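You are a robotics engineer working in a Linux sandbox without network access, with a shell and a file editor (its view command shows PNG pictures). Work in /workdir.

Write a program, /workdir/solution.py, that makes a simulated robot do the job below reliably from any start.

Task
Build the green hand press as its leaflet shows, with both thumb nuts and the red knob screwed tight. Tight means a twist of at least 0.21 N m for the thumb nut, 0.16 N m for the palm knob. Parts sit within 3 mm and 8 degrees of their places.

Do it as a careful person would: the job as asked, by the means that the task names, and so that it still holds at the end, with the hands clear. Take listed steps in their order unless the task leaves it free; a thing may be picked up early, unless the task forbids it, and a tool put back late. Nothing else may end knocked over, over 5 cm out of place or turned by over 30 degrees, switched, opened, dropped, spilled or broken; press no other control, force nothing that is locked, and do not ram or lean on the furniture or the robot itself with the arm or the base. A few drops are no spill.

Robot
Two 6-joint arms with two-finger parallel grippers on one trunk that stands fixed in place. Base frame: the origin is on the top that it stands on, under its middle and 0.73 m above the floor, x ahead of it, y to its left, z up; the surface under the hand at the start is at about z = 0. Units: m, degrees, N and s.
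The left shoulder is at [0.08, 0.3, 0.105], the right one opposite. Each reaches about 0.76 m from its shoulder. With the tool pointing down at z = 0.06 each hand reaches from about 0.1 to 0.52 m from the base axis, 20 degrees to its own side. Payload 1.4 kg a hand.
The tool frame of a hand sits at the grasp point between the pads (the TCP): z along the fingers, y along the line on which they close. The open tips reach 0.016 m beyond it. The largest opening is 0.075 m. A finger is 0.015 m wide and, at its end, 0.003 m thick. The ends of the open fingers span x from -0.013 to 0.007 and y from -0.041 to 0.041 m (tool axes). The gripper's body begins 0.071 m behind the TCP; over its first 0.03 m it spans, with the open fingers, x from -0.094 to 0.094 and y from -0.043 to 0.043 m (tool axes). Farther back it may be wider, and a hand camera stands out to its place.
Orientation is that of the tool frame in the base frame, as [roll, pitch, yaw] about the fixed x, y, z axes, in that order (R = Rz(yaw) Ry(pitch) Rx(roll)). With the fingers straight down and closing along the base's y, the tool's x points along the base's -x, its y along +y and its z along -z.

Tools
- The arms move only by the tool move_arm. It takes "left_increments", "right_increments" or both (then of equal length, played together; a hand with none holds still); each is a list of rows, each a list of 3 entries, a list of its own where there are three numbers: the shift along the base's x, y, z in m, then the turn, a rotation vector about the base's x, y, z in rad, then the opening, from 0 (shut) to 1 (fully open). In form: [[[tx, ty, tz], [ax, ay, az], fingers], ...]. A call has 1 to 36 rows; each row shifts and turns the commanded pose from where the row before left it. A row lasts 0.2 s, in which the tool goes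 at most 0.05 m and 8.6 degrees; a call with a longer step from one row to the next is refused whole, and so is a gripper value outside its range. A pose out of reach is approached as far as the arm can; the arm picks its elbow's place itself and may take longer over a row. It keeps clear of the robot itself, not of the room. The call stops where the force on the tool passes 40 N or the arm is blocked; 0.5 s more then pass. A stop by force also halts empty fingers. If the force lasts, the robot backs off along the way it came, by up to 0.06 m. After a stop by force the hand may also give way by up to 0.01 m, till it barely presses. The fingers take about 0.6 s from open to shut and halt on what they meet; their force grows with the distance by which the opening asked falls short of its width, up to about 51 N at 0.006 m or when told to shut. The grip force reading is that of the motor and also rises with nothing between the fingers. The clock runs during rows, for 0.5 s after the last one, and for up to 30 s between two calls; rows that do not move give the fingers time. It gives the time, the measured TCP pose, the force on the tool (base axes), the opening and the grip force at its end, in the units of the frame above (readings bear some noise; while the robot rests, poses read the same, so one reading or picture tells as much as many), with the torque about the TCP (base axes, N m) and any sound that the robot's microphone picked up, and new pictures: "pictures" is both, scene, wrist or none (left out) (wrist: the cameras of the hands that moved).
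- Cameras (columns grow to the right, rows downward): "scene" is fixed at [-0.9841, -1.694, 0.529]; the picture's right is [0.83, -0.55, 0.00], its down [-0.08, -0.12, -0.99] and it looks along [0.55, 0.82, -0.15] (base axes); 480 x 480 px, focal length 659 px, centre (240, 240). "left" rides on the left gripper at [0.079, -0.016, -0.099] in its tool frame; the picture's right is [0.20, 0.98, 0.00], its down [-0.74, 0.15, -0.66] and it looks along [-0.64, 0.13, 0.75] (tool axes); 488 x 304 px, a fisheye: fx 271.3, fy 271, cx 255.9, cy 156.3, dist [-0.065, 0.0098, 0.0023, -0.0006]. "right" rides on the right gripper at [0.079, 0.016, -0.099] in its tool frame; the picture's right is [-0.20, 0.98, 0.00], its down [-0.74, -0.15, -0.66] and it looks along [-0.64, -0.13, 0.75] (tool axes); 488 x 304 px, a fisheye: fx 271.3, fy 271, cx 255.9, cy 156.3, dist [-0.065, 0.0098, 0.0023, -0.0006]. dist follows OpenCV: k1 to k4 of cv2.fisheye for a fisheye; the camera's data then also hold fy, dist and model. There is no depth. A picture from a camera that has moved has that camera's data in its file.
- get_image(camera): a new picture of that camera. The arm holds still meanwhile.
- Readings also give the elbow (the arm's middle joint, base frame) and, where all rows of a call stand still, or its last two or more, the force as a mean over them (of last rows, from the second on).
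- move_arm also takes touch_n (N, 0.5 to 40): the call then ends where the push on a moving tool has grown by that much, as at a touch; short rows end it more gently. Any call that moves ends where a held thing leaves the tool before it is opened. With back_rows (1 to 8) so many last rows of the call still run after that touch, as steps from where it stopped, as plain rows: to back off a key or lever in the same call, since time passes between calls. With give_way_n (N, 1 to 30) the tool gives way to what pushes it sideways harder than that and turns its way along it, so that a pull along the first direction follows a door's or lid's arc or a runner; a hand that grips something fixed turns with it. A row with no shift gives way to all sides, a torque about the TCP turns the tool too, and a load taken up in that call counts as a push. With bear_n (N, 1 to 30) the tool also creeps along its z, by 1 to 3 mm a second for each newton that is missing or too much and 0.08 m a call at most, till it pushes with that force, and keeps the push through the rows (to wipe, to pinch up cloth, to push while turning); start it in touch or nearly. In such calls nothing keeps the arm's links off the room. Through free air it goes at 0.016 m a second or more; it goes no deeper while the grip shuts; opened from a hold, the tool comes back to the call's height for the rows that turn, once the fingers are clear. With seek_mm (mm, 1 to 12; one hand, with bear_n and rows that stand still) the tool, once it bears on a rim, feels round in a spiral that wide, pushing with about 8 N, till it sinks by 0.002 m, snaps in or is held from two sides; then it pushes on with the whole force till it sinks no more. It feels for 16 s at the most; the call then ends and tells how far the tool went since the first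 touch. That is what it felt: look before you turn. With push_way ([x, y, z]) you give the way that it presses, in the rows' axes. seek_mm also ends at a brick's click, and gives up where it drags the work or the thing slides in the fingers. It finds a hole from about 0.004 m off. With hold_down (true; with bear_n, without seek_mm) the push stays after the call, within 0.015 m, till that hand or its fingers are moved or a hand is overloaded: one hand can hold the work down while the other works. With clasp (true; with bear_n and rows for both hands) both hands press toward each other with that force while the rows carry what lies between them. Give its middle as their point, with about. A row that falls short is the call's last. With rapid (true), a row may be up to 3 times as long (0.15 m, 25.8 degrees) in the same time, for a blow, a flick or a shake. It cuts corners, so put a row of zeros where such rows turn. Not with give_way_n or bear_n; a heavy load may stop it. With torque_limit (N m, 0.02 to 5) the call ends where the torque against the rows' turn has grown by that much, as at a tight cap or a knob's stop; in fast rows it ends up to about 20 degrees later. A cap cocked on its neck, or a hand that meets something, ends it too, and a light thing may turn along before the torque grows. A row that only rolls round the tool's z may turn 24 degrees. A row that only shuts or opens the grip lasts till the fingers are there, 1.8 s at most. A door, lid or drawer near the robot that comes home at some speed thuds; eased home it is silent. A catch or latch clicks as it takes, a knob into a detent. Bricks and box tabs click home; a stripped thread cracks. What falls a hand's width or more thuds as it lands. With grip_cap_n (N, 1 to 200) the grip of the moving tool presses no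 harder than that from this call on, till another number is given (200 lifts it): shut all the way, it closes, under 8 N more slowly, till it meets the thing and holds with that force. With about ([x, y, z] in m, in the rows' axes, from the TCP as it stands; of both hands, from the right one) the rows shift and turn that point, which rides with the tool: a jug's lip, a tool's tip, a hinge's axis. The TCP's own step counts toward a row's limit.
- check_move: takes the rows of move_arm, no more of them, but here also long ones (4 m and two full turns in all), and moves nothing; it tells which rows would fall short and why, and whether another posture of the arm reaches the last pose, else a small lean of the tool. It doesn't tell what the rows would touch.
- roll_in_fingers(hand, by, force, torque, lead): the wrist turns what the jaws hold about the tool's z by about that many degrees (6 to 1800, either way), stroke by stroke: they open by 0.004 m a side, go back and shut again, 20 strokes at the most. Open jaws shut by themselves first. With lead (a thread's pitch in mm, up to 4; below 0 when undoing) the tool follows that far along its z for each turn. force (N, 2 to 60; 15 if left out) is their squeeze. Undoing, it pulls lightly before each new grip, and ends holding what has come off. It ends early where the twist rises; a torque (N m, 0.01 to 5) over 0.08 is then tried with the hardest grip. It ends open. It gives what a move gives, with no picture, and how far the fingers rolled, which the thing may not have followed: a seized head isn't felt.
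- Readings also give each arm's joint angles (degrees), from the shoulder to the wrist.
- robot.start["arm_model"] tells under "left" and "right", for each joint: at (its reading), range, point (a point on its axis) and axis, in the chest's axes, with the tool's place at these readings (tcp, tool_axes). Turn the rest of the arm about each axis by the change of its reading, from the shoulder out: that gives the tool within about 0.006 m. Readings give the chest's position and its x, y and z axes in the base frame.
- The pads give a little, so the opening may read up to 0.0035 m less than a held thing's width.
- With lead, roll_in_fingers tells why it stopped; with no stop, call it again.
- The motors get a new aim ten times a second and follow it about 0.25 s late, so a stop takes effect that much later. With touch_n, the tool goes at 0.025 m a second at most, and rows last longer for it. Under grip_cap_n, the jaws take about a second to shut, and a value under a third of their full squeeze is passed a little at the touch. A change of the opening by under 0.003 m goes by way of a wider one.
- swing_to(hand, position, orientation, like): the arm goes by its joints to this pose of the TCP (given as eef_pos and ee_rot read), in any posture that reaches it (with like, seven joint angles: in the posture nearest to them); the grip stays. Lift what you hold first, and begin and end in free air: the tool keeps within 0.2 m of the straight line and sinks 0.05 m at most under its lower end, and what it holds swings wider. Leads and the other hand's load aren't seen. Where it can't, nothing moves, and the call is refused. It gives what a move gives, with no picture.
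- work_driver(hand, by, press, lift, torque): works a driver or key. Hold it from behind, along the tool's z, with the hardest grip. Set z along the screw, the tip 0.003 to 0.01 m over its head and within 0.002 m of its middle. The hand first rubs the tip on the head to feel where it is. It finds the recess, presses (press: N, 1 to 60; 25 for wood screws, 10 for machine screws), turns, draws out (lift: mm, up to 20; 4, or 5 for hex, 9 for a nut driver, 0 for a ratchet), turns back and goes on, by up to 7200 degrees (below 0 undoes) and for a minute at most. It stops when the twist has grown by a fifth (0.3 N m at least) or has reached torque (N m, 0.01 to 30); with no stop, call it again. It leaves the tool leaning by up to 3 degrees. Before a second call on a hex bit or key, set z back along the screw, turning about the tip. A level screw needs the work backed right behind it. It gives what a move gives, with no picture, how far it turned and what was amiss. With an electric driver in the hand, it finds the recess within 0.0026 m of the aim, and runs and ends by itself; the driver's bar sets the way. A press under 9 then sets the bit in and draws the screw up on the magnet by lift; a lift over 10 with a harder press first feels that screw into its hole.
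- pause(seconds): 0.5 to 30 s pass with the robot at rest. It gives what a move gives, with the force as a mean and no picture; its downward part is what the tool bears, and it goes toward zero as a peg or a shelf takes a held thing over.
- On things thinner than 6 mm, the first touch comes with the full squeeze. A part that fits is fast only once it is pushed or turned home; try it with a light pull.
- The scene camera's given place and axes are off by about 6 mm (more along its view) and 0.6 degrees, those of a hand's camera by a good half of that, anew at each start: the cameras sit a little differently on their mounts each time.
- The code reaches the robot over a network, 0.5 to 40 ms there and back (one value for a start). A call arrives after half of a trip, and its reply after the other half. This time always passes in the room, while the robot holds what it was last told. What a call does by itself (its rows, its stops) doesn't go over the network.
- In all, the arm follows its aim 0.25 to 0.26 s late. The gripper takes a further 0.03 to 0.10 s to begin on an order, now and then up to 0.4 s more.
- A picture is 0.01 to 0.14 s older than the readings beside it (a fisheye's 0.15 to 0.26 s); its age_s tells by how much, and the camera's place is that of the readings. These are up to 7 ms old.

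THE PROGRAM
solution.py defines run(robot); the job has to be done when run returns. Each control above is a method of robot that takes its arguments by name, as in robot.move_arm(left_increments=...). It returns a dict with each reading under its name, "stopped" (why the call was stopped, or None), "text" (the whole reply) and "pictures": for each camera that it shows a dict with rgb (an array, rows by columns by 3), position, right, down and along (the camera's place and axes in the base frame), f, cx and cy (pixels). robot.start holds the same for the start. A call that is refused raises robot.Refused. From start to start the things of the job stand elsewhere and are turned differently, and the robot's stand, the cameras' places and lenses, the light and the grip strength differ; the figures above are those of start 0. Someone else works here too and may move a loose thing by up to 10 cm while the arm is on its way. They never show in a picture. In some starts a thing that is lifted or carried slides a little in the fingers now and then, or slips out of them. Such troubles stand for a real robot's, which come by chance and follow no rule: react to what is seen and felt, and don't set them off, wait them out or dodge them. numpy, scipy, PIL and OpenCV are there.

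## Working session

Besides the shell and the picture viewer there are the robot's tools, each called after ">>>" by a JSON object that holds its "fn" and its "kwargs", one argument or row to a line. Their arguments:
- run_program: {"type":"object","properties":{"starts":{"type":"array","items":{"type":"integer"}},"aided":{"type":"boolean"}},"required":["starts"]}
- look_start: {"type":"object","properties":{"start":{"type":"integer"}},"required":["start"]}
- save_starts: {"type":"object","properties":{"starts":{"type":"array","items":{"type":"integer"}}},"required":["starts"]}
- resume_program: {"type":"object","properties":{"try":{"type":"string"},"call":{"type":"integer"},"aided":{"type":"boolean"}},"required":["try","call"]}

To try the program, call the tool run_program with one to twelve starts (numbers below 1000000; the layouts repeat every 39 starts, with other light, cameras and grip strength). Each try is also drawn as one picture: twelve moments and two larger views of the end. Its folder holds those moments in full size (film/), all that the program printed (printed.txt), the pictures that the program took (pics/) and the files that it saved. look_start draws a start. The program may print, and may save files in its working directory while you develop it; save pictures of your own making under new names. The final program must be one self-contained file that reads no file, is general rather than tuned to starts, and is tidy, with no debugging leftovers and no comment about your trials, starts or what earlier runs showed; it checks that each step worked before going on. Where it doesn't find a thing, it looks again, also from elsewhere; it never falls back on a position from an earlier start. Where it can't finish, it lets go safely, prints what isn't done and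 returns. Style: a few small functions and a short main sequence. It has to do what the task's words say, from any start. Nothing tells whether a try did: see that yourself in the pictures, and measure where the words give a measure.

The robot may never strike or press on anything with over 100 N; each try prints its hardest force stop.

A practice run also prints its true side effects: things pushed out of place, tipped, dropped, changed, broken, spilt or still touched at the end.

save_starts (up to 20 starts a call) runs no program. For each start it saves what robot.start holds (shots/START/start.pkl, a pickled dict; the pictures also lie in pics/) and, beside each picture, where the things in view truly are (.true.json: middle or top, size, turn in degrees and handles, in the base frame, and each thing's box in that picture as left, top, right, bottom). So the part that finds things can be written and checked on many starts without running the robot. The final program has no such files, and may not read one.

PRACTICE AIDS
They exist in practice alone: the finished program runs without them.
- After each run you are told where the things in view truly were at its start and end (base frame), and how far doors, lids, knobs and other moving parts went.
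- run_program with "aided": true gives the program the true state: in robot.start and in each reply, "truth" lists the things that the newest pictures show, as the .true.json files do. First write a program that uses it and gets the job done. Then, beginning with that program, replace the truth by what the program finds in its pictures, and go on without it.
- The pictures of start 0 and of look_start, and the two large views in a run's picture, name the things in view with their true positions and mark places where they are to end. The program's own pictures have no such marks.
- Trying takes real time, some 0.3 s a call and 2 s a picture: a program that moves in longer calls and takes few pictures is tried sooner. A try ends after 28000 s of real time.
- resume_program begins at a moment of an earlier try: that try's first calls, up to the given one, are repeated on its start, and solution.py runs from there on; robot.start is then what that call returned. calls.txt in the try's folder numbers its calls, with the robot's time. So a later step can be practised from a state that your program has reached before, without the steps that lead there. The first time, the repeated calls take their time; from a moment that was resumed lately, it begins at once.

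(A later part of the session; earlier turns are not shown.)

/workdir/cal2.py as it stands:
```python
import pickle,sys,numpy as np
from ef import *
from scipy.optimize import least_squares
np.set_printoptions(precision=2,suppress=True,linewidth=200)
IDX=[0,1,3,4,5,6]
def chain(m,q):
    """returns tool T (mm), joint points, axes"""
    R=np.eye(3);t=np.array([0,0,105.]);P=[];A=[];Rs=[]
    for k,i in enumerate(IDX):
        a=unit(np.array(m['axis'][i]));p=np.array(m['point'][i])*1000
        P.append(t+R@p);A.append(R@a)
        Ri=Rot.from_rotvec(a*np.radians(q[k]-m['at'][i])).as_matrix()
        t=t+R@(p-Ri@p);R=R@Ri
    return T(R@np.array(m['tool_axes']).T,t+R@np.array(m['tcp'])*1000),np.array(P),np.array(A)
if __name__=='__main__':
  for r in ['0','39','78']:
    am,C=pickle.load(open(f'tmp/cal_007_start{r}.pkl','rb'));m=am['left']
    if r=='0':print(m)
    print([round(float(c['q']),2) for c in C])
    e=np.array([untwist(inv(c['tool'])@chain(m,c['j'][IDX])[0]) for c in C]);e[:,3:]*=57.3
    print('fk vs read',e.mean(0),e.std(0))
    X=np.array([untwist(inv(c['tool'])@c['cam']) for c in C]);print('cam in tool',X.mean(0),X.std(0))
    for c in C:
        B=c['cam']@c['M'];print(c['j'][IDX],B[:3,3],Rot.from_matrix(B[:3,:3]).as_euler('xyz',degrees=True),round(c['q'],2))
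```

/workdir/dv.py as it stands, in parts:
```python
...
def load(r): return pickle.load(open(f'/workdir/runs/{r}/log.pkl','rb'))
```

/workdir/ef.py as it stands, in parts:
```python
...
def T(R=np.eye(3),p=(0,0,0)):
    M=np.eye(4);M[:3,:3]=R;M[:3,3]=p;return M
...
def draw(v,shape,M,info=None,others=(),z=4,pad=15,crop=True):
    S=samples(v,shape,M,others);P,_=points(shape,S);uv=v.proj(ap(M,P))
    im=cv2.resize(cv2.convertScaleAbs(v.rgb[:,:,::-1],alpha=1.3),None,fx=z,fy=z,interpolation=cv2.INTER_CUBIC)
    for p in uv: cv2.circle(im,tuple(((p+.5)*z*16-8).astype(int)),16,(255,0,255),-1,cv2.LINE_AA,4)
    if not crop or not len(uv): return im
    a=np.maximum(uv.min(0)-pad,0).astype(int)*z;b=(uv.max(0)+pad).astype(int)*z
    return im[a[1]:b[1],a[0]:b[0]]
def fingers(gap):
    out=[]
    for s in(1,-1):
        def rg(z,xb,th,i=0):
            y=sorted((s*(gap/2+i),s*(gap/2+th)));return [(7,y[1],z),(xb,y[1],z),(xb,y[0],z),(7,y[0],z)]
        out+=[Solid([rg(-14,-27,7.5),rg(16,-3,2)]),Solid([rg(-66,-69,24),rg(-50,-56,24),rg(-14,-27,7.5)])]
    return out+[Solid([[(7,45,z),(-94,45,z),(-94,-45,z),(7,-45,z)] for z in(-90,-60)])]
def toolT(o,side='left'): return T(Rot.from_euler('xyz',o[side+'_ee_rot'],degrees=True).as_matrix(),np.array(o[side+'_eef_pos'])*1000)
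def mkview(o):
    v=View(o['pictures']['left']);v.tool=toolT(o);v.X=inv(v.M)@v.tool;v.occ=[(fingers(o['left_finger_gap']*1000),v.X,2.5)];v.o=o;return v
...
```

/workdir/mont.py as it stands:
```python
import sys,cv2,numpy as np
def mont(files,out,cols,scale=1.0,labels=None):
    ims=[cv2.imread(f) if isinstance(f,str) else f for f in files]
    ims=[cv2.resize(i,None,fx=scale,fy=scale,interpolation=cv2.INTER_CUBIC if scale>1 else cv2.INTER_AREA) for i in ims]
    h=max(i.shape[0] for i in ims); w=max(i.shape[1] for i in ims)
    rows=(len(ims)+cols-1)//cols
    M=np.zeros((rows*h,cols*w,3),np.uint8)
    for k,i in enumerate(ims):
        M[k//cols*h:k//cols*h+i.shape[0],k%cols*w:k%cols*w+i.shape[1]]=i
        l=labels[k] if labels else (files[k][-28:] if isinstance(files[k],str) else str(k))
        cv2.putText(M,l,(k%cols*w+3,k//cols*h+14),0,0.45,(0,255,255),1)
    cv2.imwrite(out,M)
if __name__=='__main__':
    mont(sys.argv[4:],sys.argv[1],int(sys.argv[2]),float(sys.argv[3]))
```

View /workdir/tmp/l1.png

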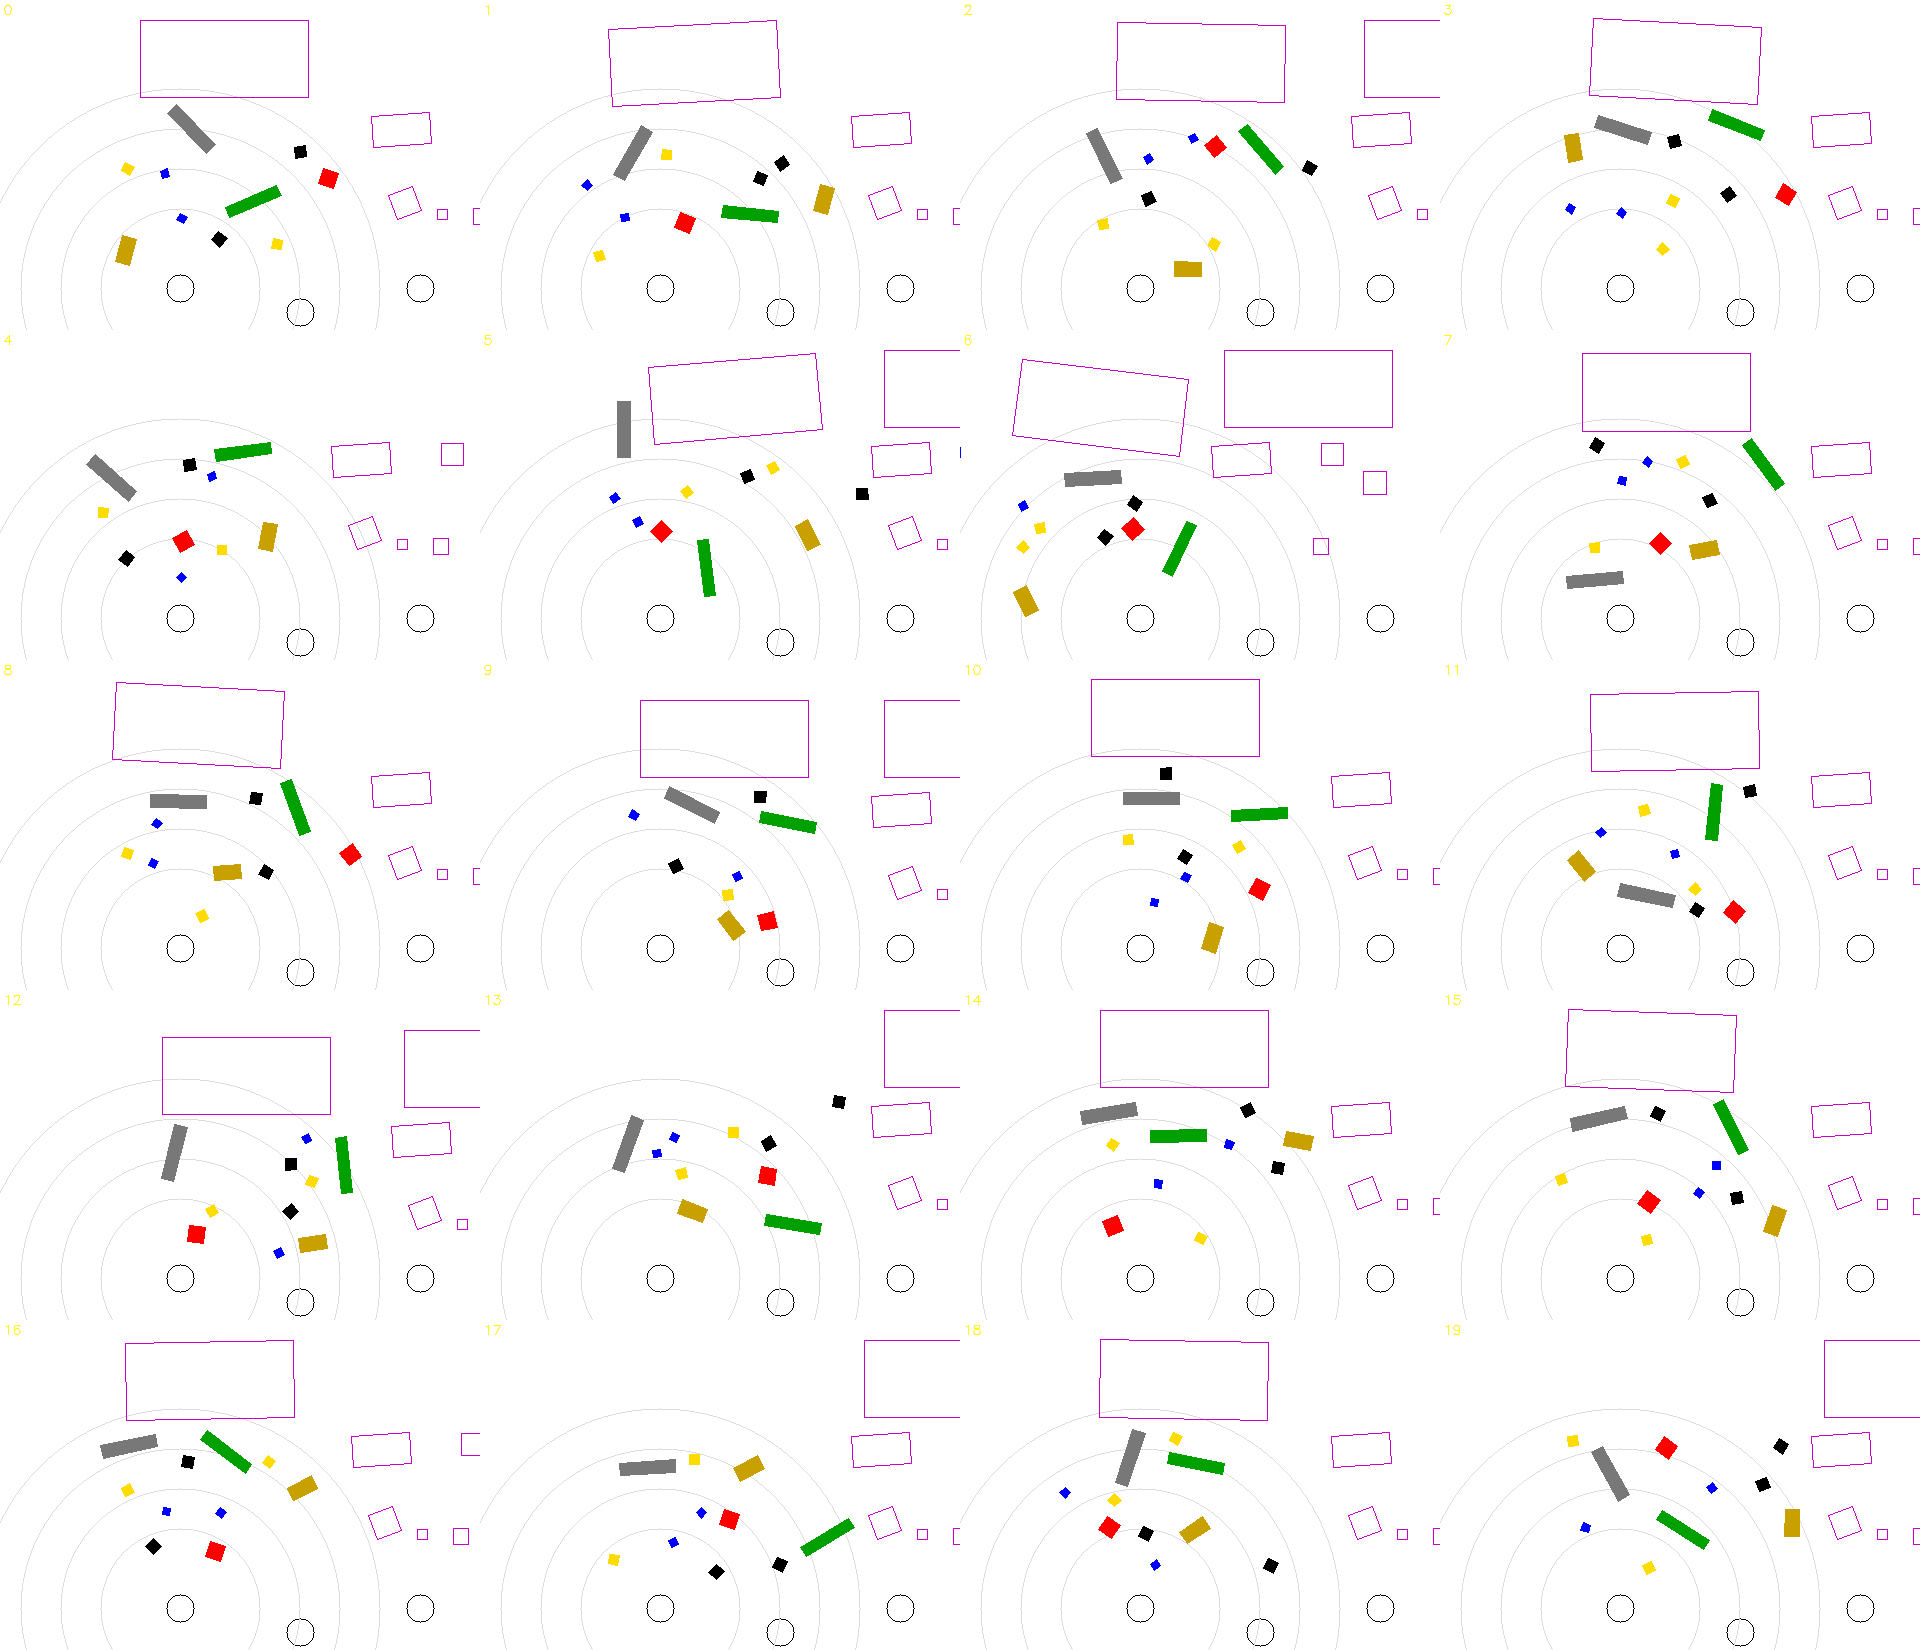

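```bash
cd /workdir && export OMP_NUM_THREADS=1 && cat > lag.py <<'EOF'
from cal2 import *
from dv import load
np.set_printoptions(precision=2,suppress=True,linewidth=200)
import pickle
for s in range(0,39,4):
    S=pickle.load(open(f'shots/{s}/start.pkl','rb'));print(s,S['chest position'],S['left_eef_pos'],S['left_ee_rot'],S['left_joint angles'],S['arm_model']['left']['point'][0])
L=load('007_start0');m=L[0]['o']['arm_model']['left']
def ik(Tt,q):
    for i in range(20):
        Tl,P,A=chain(m,q);e=np.r_[Tt[:3,3]-Tl[:3,3],Rot.from_matrix(Tt[:3,:3]@Tl[:3,:3].T).as_rotvec()]
        J=np.c_[np.cross(A,Tl[:3,3]-P),A].T;q=q+np.degrees(np.linalg.solve(J,e))
    return q
prev=None
for e in L[1:]:
    o=e['o'];j=np.array(o['left_joint angles'])[IDX];qc=ik(T(e['R'],e['p']*1000),j);qr=ik(toolT(o),j)
    print(e['tag'].ljust(5),'dcmd',qc-(qc if prev is None else prev),'lag',qr-qc,'pos',toolT(o)[:3,3]-e['p']*1000,o['left_force']);prev=qc
EOF
python3 lag.py
```

```text
0 [0.0001, 0.0001, 0.1051] [0.3996, 0.2961, 0.1299] [-179.4, 0.4, -179.5] [0.3, 24.9, 0.0, 73.0, 81.8, 89.4, 0.7] [0.06, 0.3, -0.0409]
4 [-0.0001, 0.0, 0.105] [0.3992, 0.2966, 0.1328] [-179.5, 0.5, -179.5] [0.2, 24.8, 0.0, 72.4, 82.3, 89.5, 0.8] [0.06, 0.3, -0.0409]
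8 [0.0001, -0.0001, 0.1051] [0.3995, 0.2965, 0.1303] [-179.6, 0.5, -179.6] [0.3, 24.8, 0.0, 73.0, 81.8, 89.6, 0.7] [0.06, 0.3, -0.0409]
12 [0.0004, 0.0, 0.105] [0.4001, 0.2968, 0.1089] [-179.5, 0.5, -179.6] [0.3, 24.6, 0.0, 78.2, 76.8, 89.5, 0.7] [0.06, 0.3, -0.0409]
16 [0.0001, 0.0, 0.1051] [0.3991, 0.2968, 0.1327] [-179.6, 0.4, -179.6] [0.3, 24.8, 0.0, 72.4, 82.4, 89.6, 0.6] [0.06, 0.3, -0.0409]
20 [0.0001, -0.0, 0.1052] [0.3993, 0.2964, 0.134] [-179.5, 0.4, -179.5] [0.2, 24.9, 0.0, 72.0, 82.7, 89.5, 0.7] [0.06, 0.3, -0.0409]
24 [-0.0, -0.0001, 0.1051] [0.3995, 0.2969, 0.1301] [-179.6, 0.5, -179.5] [0.2, 24.8, 0.0, 73.1, 81.7, 89.6, 0.7] [0.06, 0.3, -0.0409]
28 [-0.0, 0.0001, 0.105] [0.3992, 0.2962, 0.1306] [-179.4, 0.4, -179.4] [0.2, 24.8, 0.0, 72.9, 81.9, 89.4, 0.8] [0.06, 0.3, -0.0409]
32 [-0.0001, 0.0001, 0.105] [0.399, 0.2964, 0.129] [-179.6, 0.4, -179.5] [0.3, 24.7, 0.0, 73.4, 81.5, 89.6, 0.8] [0.06, 0.3, -0.0409]
36 [-0.0001, -0.0, 0.1049] [0.3997, 0.2964, 0.1302] [-179.5, 0.4, -179.6] [0.3, 24.8, 0.0, 73.0, 81.7, 89.5, 0.7] [0.06, 0.3, -0.0409]
      dcmd [0. 0. 0. 0. 0. 0.] lag [ 0.09  0.4  -0.36  0.56 -0.46  0.58] pos [-0.7 -2.2 -0.2] [1.4, 0.0, 0.9]
base  dcmd [17.67  3.69 -3.76  5.08  0.   17.67] lag [ 0.06 -0.06 -0.08 -0.15 -0.23 -0.34] pos [ 0.5 -0.9  0.5] [-1.3, 0.4, -0.1]
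base  dcmd [  2.61   0.55  -0.68   0.13  -0.   -17.39] lag [ 0.09  0.09 -0.27 -0.03 -0.2   0.59] pos [ 0.6 -1.8  0.5] [-1.9, 0.3, -0.5]
base  dcmd [  2.51   3.09  -3.94   0.84  -0.   -27.49] lag [-0.17 -0.27  0.19 -0.23 -0.27  0.63] pos [-0.3 -0.2  0.4] [-1.2, 0.8, -0.6]
base  dcmd [  3.63  -4.94   6.2   -1.26  -0.   -36.37] lag [ 0.06 -0.05 -0.02  0.25 -0.31  0.66] pos [-1.9 -0.7  0.2] [2.1, -0.2, 1.5]
base  dcmd [  0.86  -4.98   5.81  -0.83  -0.   -29.14] lag [ 0.08  0.19 -0.05  0.28 -0.29  0.68] pos [-1.7 -0.5 -0.9] [1.2, -1.0, -0.3]
base  dcmd [-0.86  4.98 -5.81  0.83  0.   29.14] lag [-0.1  -0.37  0.45 -0.34 -0.32 -1.1 ] pos [ 0.1 -0.1 -0.3] [-0.2, -0.2, -0.2]
base  dcmd [-3.63  4.94 -6.2   1.26  0.   36.37] lag [ 0.01 -0.23  0.31 -0.3  -0.23 -0.69] pos [ 0.1 -0.3 -0.3] [-0.8, 0.9, -0.1]
base  dcmd [-2.51 -3.09  3.94 -0.84  0.   27.49] lag [ 0.16  0.56 -0.5   0.44 -0.2  -0.64] pos [ 0.1 -1.  -0.5] [1.3, -0.2, 0.2]
base  dcmd [-2.61 -0.55  0.68 -0.13  0.   17.39] lag [-0.18  0.48 -0.38  0.26 -0.21 -0.88] pos [ 0.8  0.7 -0.6] [1.4, -0.3, 0.4]
base  dcmd [-3.89 -0.46  0.57 -0.11 -0.   26.11] lag [-0.15  0.46 -0.36  0.26 -0.2  -0.85] pos [ 0.4  0.6 -0.6] [0.7, -0.2, 0.6]
base  dcmd [-2.55 -2.14  2.58 -0.44 -0.   27.45] lag [-0.28  0.08 -0.01  0.19 -0.12 -0.98] pos [-0.9  1.6 -0.2] [2.4, -0.4, 0.7]
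base  dcmd [-0.39 -4.21  4.84 -0.63 -0.   24.61] lag [ 0.15  0.22 -0.18  0.35 -0.04 -0.65] pos [-1.4 -0.7 -0.3] [0.8, -0.3, 0.9]
base  dcmd [  2.95   6.35  -7.42   1.07   0.   -52.05] lag [-0.15  0.19 -0.23 -0.03 -0.07  0.55] pos [ 1.5 -0.1  0. ] [-1.6, 0.7, -0.6]
base  dcmd [  3.89   0.46  -0.57   0.11   0.   -26.11] lag [-0.24 -0.12  0.02 -0.19 -0.22  0.46] pos [0.8 0.  0.4] [-1.0, 0.3, -1.0]
base  dcmd [-8.62 -2.62  3.17 -0.55 -0.   -8.62] lag [-0.33  0.68 -0.65  0.26 -0.05  0.27] pos [ 2.1  0.9 -0.5] [2.4, -0.1, 1.2]
base  dcmd [ 8.62  2.62 -3.17  0.55  0.    8.62] lag [-0.44 -0.02 -0.6   0.24 -0.2  -0.94] pos [1.7 1.9 2.5] [-1.6, 1.3, -1.5]
base  dcmd [ 9.34  5.34 -6.85  1.51 -0.    9.34] lag [ 0.   -0.11 -0.23 -0.06 -0.36 -0.5 ] pos [ 0.4 -1.   1.5] [-0.2, 0.7, -0.2]
base  dcmd [-9.34 -5.34  6.85 -1.51  0.   -9.34] lag [-0.22  0.15 -0.24  0.53 -0.25  0.38] pos [-1.   0.4  0.6] [1.0, -0.4, 0.8]
base  dcmd [  3.08 -10.49  11.96  -1.47  -0.     3.08] lag [-0.44  0.35 -0.32  0.41 -0.26 -0.84] pos [0.3 1.7 0.2] [1.0, 0.0, 0.7]
base  dcmd [ -3.08  10.49 -11.96   1.47   0.    -3.08] lag [ 0.07 -0.1   0.14 -0.32 -0.22  0.57] pos [ 0.4 -1.6 -0.2] [-1.9, -0.1, -1.8]
base  dcmd [ 3.75  2.93 -5.6   5.6   7.44  3.94] lag [ 0.14 -0.75  1.1  -1.03 -0.39 -0.68] pos [-0.9 -1.1 -1.2] [-1.5, 0.7, -0.1]
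base  dcmd [ -7.66  -4.69   5.83  -5.99 -15.21  -7.72] lag [ 0.05  0.23 -0.27  0.37  0.74  0.42] pos [ 0.1  1.6 -0.2] [1.7, -0.4, 0.7]
base  dcmd [ 3.91  1.75 -0.23  0.39  7.77  3.78] lag [-0.14 -0.54  0.28 -0.08 -0.42 -0.74] pos [-1.2  0.4  1.5] [-0.3, 0.6, 0.9]
base  dcmd [  2.35 -12.99   9.68 -15.58   6.72   1.24] lag [ 0.12  0.06 -0.01  0.47 -0.35 -0.39] pos [-2.3 -0.6 -0.6] [1.8, 0.3, 0.3]
base  dcmd [-10.31   4.16  -2.42  12.64 -31.34 -98.21] lag [ 0.09  0.03  0.15 -0.48  0.46  0.66] pos [ 1.1  0.6 -1. ] [-1.1, -0.1, -1.5]
base  dcmd [11.    2.09 -2.11 -4.84  1.33 11.95] lag [-0.04 -0.19  0.48  0.15 -0.71 -0.49] pos [-2.7 -0.8 -1. ] [-1.5, 0.5, -1.4]
base  dcmd [  1.6   14.63 -19.01   7.93   9.43   0.37] lag [-0.13 -0.21  0.25 -0.22 -0.58 -0.56] pos [ 0.  -0.8  0.2] [-1.1, 0.9, -1.5]
base  dcmd [ -5.52 -23.65  20.17 -13.91   4.27  45.75] lag [-0.01  0.09  0.03  0.52 -0.5  -0.75] pos [-2.1 -0.3 -1. ] [0.6, -0.4, 1.3]
base  dcmd [ -9.8  -14.06  21.48   6.04   7.35   8.42] lag [ 0.54  0.01 -0.22 -0.34 -0.28 -0.24] pos [ 2.  -2.7  0.9] [1.0, 0.7, 0.3]
base  dcmd [ 36.61  18.03 -15.64   4.51  11.83  86.18] lag [-0.17 -0.02  0.02 -0.33 -0.42 -0.81] pos [ 0.4 -0.7  0.1] [0.3, 0.6, -1.4]
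base  dcmd [ -1.38   1.71  11.89 -13.84  -0.07  -1.39] lag [ 0.05  0.   -0.24  0.58 -0.21  0.4 ] pos [-1.4  0.   1.1] [0.1, 0.3, 0.2]
base  dcmd [-15.   -19.49  15.56 -10.92  -0.52 -46.17] lag [ 0.14 -0.04  0.08  0.48  0.59  0.78] pos [-1.6  1.5 -0.5] [-0.2, -1.0, 0.5]
base  dcmd [ -5.73  17.05 -25.56  26.45  -9.    -4.3 ] lag [ 0.13 -0.08 -0.12 -0.21  0.6   0.73] pos [1.6 0.1 0.4] [-0.7, -0.4, -1.1]
      dcmd [ -3.82  12.52 -14.04   1.52   0.    -3.82] lag [ 0.17  0.02  0.05 -0.42  0.54  0.77] pos [ 1.7 -0.4 -0.7] [-1.3, -0.3, -0.9]
step  dcmd [-0.05  0.22 -0.27  0.05  0.   -0.05] lag [ 0.02 -0.02  0.19 -0.42  0.51  0.62] pos [ 1.4  0.5 -1. ] [-2.4, -0.9, -1.7]
step  dcmd [-0.05  0.22 -0.27  0.05  0.   -0.05] lag [ 0.04  0.14 -0.32 -0.16  0.54  0.64] pos [2.3 0.2 0.3] [-1.1, 0.4, -0.7]
step  dcmd [-0.05  0.22 -0.27  0.05  0.   -0.05] lag [ 0.09 -0.08 -0.05 -0.22  0.54  0.69] pos [1.3 0.2 0.3] [-1.5, 0.4, -0.7]
step  dcmd [-0.05  0.22 -0.27  0.05 -0.   -0.05] lag [-0.02 -0.09  0.02 -0.29  0.54  0.58] pos [1.5 0.8 0. ] [-1.6, 0.0, -0.6]
step  dcmd [-0.05  0.22 -0.27  0.06 -0.   -0.05] lag [ 0.04 -0.12  0.12 -0.26  0.5   0.54] pos [ 0.9  0.6 -0.2] [-1.5, 1.0, -0.8]
step  dcmd [ 0.05 -0.22  0.27 -0.06  0.    0.05] lag [-0.04  0.09 -0.16 -0.19  0.5   0.56] pos [ 1.9  0.7 -0.1] [-0.8, -0.7, 0.2]
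step  dcmd [ 0.05 -0.22  0.27 -0.05  0.    0.05] lag [-0.01  0.21 -0.35 -0.11  0.5   0.49] pos [2.3 0.5 0.1] [0.5, 0.2, 0.3]
step  dcmd [ 0.05 -0.22  0.27 -0.05 -0.    0.05] lag [ 0.01  0.38 -0.35 -0.1   0.44  0.51] pos [ 2.3  0.2 -0.7] [1.7, -1.2, 1.4]
step  dcmd [ 0.05 -0.22  0.27 -0.05 -0.    0.05] lag [ 0.01  0.3  -0.33 -0.03  0.44  0.41] pos [ 1.9  0.4 -0.3] [1.5, -0.5, 1.1]
step  dcmd [ 0.05 -0.22  0.27 -0.05 -0.    0.05] lag [-0.07  0.32 -0.34  0.05  0.41  0.34] pos [ 1.7  0.8 -0.3] [0.9, -0.1, 0.0]
step  dcmd [ 0.05 -0.22  0.27 -0.05 -0.    0.05] lag [-0.04  0.22 -0.29  0.13  0.51  0.36] pos [1.2 1.1 0. ] [1.5, -1.4, 0.6]
step  dcmd [ 0.05 -0.22  0.27 -0.05 -0.    0.05] lag [-0.08  0.35 -0.49  0.17  0.41  0.23] pos [1.8 0.9 0.2] [1.2, -0.8, 0.5]
step  dcmd [ 0.05 -0.22  0.27 -0.05 -0.    0.05] lag [-0.12  0.35 -0.51  0.09  0.44  0.18] pos [2.3 1.1 0.2] [1.9, -0.4, 0.4]
step  dcmd [-0.16  0.65 -0.8   0.15  0.   -0.16] lag [ 0.01 -0.13 -0.02 -0.    0.47  0.31] pos [0.4 1.  0.6] [-1.5, 0.7, -1.1]
step  dcmd [-0.17 -0.07  0.09 -0.02  0.   -0.17] lag [ 0.03 -0.02 -0.18  0.04  0.47  0.53] pos [0.8 0.6 0.7] [0.3, 1.2, 0.1]
step  dcmd [-0.17 -0.07  0.08 -0.02 -0.   -0.17] lag [ 0.06  0.03 -0.23  0.03  0.47  0.66] pos [1.  0.3 0.6] [-0.4, -0.7, -1.2]
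step  dcmd [-0.17 -0.07  0.08 -0.02 -0.   -0.17] lag [ 0.02  0.06 -0.26  0.04  0.47  0.62] pos [1.2 0.5 0.6] [0.3, -0.5, 0.9]
step  dcmd [-0.17 -0.07  0.08 -0.02 -0.   -0.17] lag [ 0.18  0.07 -0.26  0.02  0.47  0.78] pos [ 1.  -0.4  0.5] [-0.1, 0.1, 1.3]
step  dcmd [-0.17 -0.07  0.08 -0.02 -0.   -0.17] lag [ 0.18  0.11 -0.13  0.08  0.51  0.78] pos [ 0.4 -0.1 -0.1] [1.5, -1.0, 1.1]
step  dcmd [ 0.17  0.07 -0.08  0.02  0.    0.17] lag [ 0.18  0.07 -0.1   0.09  0.51  0.58] pos [0.2 0.1 0. ] [-0.5, 0.3, -0.8]
step  dcmd [ 0.17  0.07 -0.08  0.02  0.    0.17] lag [-0.04 -0.03  0.01  0.04  0.41  0.36] pos [0.2 1.1 0. ] [0.2, -0.1, -0.4]
step  dcmd [ 0.17  0.07 -0.08  0.02  0.    0.17] lag [-0.08 -0.01 -0.09  0.03  0.44  0.22] pos [0.7 1.4 0.3] [-1.6, 0.9, -0.9]
step  dcmd [ 0.17  0.07 -0.08  0.02  0.    0.17] lag [-0.17 -0.05 -0.04  0.02  0.44  0.03] pos [0.7 2.  0.3] [-1.4, 0.2, -1.8]
step  dcmd [ 0.17  0.07 -0.09  0.02 -0.    0.17] lag [-0.09 -0.18  0.1   0.01  0.44 -0.09] pos [0.  1.9 0.4] [-0.9, 0.5, -0.4]
step  dcmd [ 0.17  0.07 -0.09  0.02 -0.    0.17] lag [-0.12 -0.01 -0.12  0.05  0.44 -0.22] pos [0.8 1.9 0.4] [-2.1, 0.0, -1.8]
step  dcmd [ 0.17  0.07 -0.09  0.02 -0.    0.17] lag [-0.03 -0.14  0.07  0.    0.44 -0.32] pos [0.1 1.7 0.3] [-0.8, -0.4, -0.8]
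step  dcmd [ 0.16  0.07 -0.09  0.02 -0.    0.16] lag [-0.01 -0.13  0.03  0.03  0.44 -0.31] pos [0.1 1.6 0.4] [-0.9, 0.2, -0.7]
step  dcmd [-0.5  -0.21  0.26 -0.05  0.   -0.5 ] lag [ 0.13  0.03 -0.19  0.09  0.44  0.13] pos [0.5 0.4 0.5] [0.3, -0.7, 0.7]
step  dcmd [ 0.    0.03 -0.26  0.23  0.    0.  ] lag [ 0.15 -0.02  0.03 -0.16  0.47  0.15] pos [ 0.7  0.3 -0.2] [-0.7, -0.1, -1.4]
step  dcmd [ 0.    0.03 -0.26  0.24  0.   -0.  ] lag [ 0.21 -0.06 -0.12 -0.2   0.44  0.21] pos [ 1.2 -0.3  0.5] [-1.3, -0.9, 0.5]
step  dcmd [-0.    0.03 -0.26  0.24  0.    0.  ] lag [ 0.14 -0.08  0.06 -0.26  0.41  0.14] pos [ 0.9  0.1 -0.1] [-1.3, 0.6, -1.3]
step  dcmd [ 0.    0.03 -0.26  0.24  0.    0.  ] lag [ 0.1   0.02 -0.04 -0.26  0.41  0.1 ] pos [ 1.4  0.2 -0.2] [-1.7, -0.3, -0.9]
step  dcmd [ 0.    0.03 -0.27  0.24 -0.    0.  ] lag [ 0.09  0.   -0.14 -0.15  0.41  0.19] pos [1.3 0.2 0.3] [-1.2, -0.1, -1.5]
step  dcmd [ 0.   -0.03  0.27 -0.24  0.    0.  ] lag [ 0.05 -0.02 -0.21  0.04  0.38  0.15] pos [0.8 0.5 0.8] [0.5, -1.0, 1.2]
step  dcmd [-0.   -0.03  0.26 -0.24 -0.   -0.  ] lag [ 0.12  0.02 -0.44  0.26  0.47  0.22] pos [0.7 0.4 1.6] [-0.2, 0.2, -0.1]
step  dcmd [ 0.   -0.03  0.26 -0.24  0.    0.  ] lag [ 0.07  0.01 -0.33  0.44  0.38  0.17] pos [-0.4  0.8  1.4] [0.0, -0.3, 0.8]
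step  dcmd [ 0.   -0.03  0.26 -0.24  0.   -0.  ] lag [ 0.12  0.01 -0.14  0.37  0.45  0.12] pos [-0.8  0.9  0.6] [0.8, 0.2, 1.1]
step  dcmd [-0.   -0.03  0.26 -0.23  0.   -0.  ] lag [ 0.19  0.07 -0.26  0.53  0.41  0.19] pos [-1.1  0.5  0.9] [0.5, 0.4, 1.0]
step  dcmd [ 0.   -0.02  0.26 -0.23  0.    0.  ] lag [ 0.15  0.06 -0.22  0.5   0.41  0.15] pos [-1.1  0.7  0.8] [0.9, -0.5, 0.8]
step  dcmd [ 0.   -0.02  0.26 -0.23  0.    0.  ] lag [ 0.16  0.06 -0.17  0.56  0.38  0.16] pos [-1.5  0.7  0.7] [0.0, -1.0, -0.2]
step  dcmd [-0.   -0.02  0.26 -0.23 -0.   -0.  ] lag [ 0.1   0.13 -0.4   0.51  0.45  0.2 ] pos [-0.3  0.8  1.1] [0.7, -0.7, 1.0]
step  dcmd [ 0.    0.07 -0.77  0.7   0.    0.  ] lag [ 0.11  0.04  0.15 -0.15  0.41  0.11] pos [ 0.3  0.5 -0.9] [-1.3, -1.2, -0.4]
```

```bash
cd /workdir && ls runs runs/005_start0 runs/005_start0/film | head -60; python3 mont.py tmp/m1.png 4 1 shots/{3,7,9,12,21,26,30,34}/pics/000_scene.png
```

```text
runs:
002_start1
004_start0
005_start0
006_start4
007_start0
007_start39
007_start78

runs/005_start0:
calls.txt
film
film.png
log.pkl
pics
printed.txt
solution.py

runs/005_start0/film:
00_0s.png
01_13s.png
02_20s.png
03_32s.png
04_43s.png
05_51s.png
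06_63s.png
07_69s.png
08_83s.png
09_96s.png
10_101s.png
11_108s.png
```

View /workdir/tmp/m1.png

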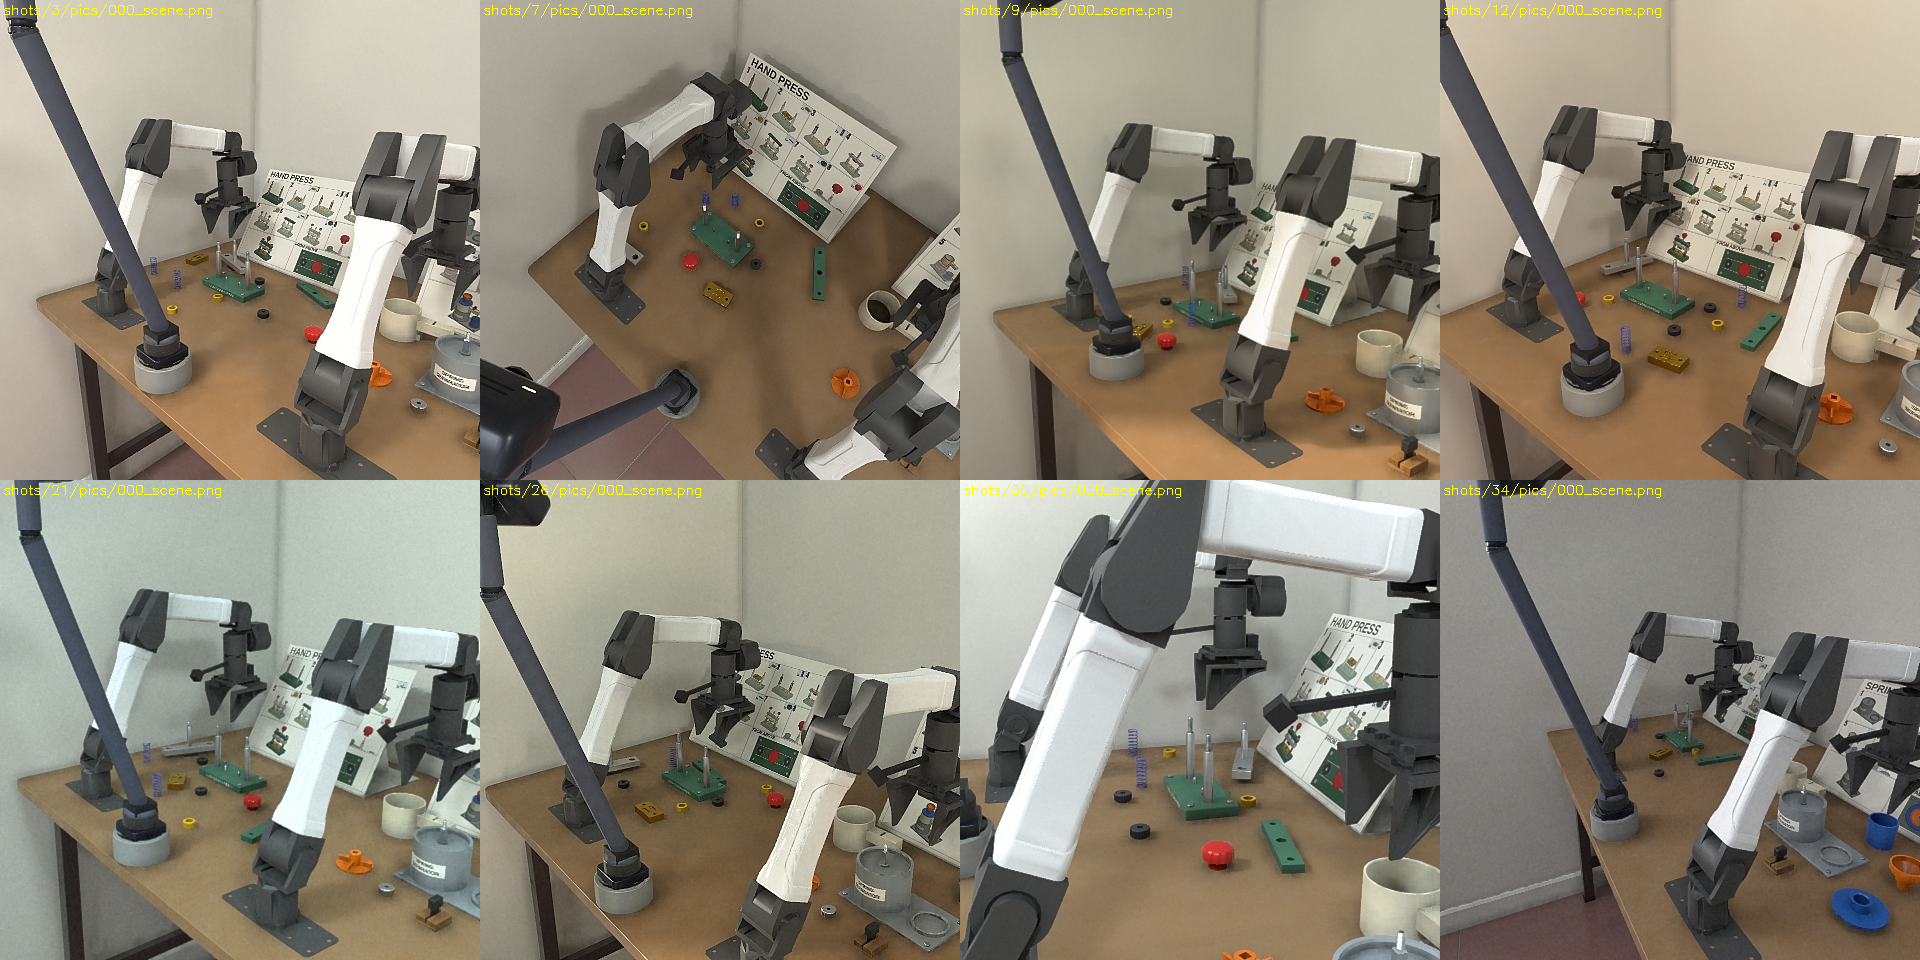

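```bash
cd /workdir && export OMP_NUM_THREADS=1 && cat > v1.py <<'EOF'
from parts import *
import pickle
print([round(pickle.load(open(f'shots/{s}/start.pkl','rb'))['left_eef_pos'][2]*1000) for s in range(39)])
L=load('006_start4');ims=[]
for k in (21,23,25,26):
    v=mkview(L[k]['o']);print(L[k]['o']['left_finger_gap'])
    ims.append(draw(v,fingers(L[k]['o']['left_finger_gap']*1000)[:4],v.X,crop=False,z=3)[350:])
mont(ims,'tmp/m1.png',1)
EOF
python3 v1.py
```

```text
[130, 125, 117, 130, 133, 126, 118, 130, 130, 130, 122, 130, 109, 116, 130, 130, 133, 130, 130, 118, 134, 130, 130, 125, 130, 130, 120, 133, 131, 130, 130, 130, 129, 130, 130, 118, 130, 130, 130]
0.0747
0.0378
0.0117
0.0
```

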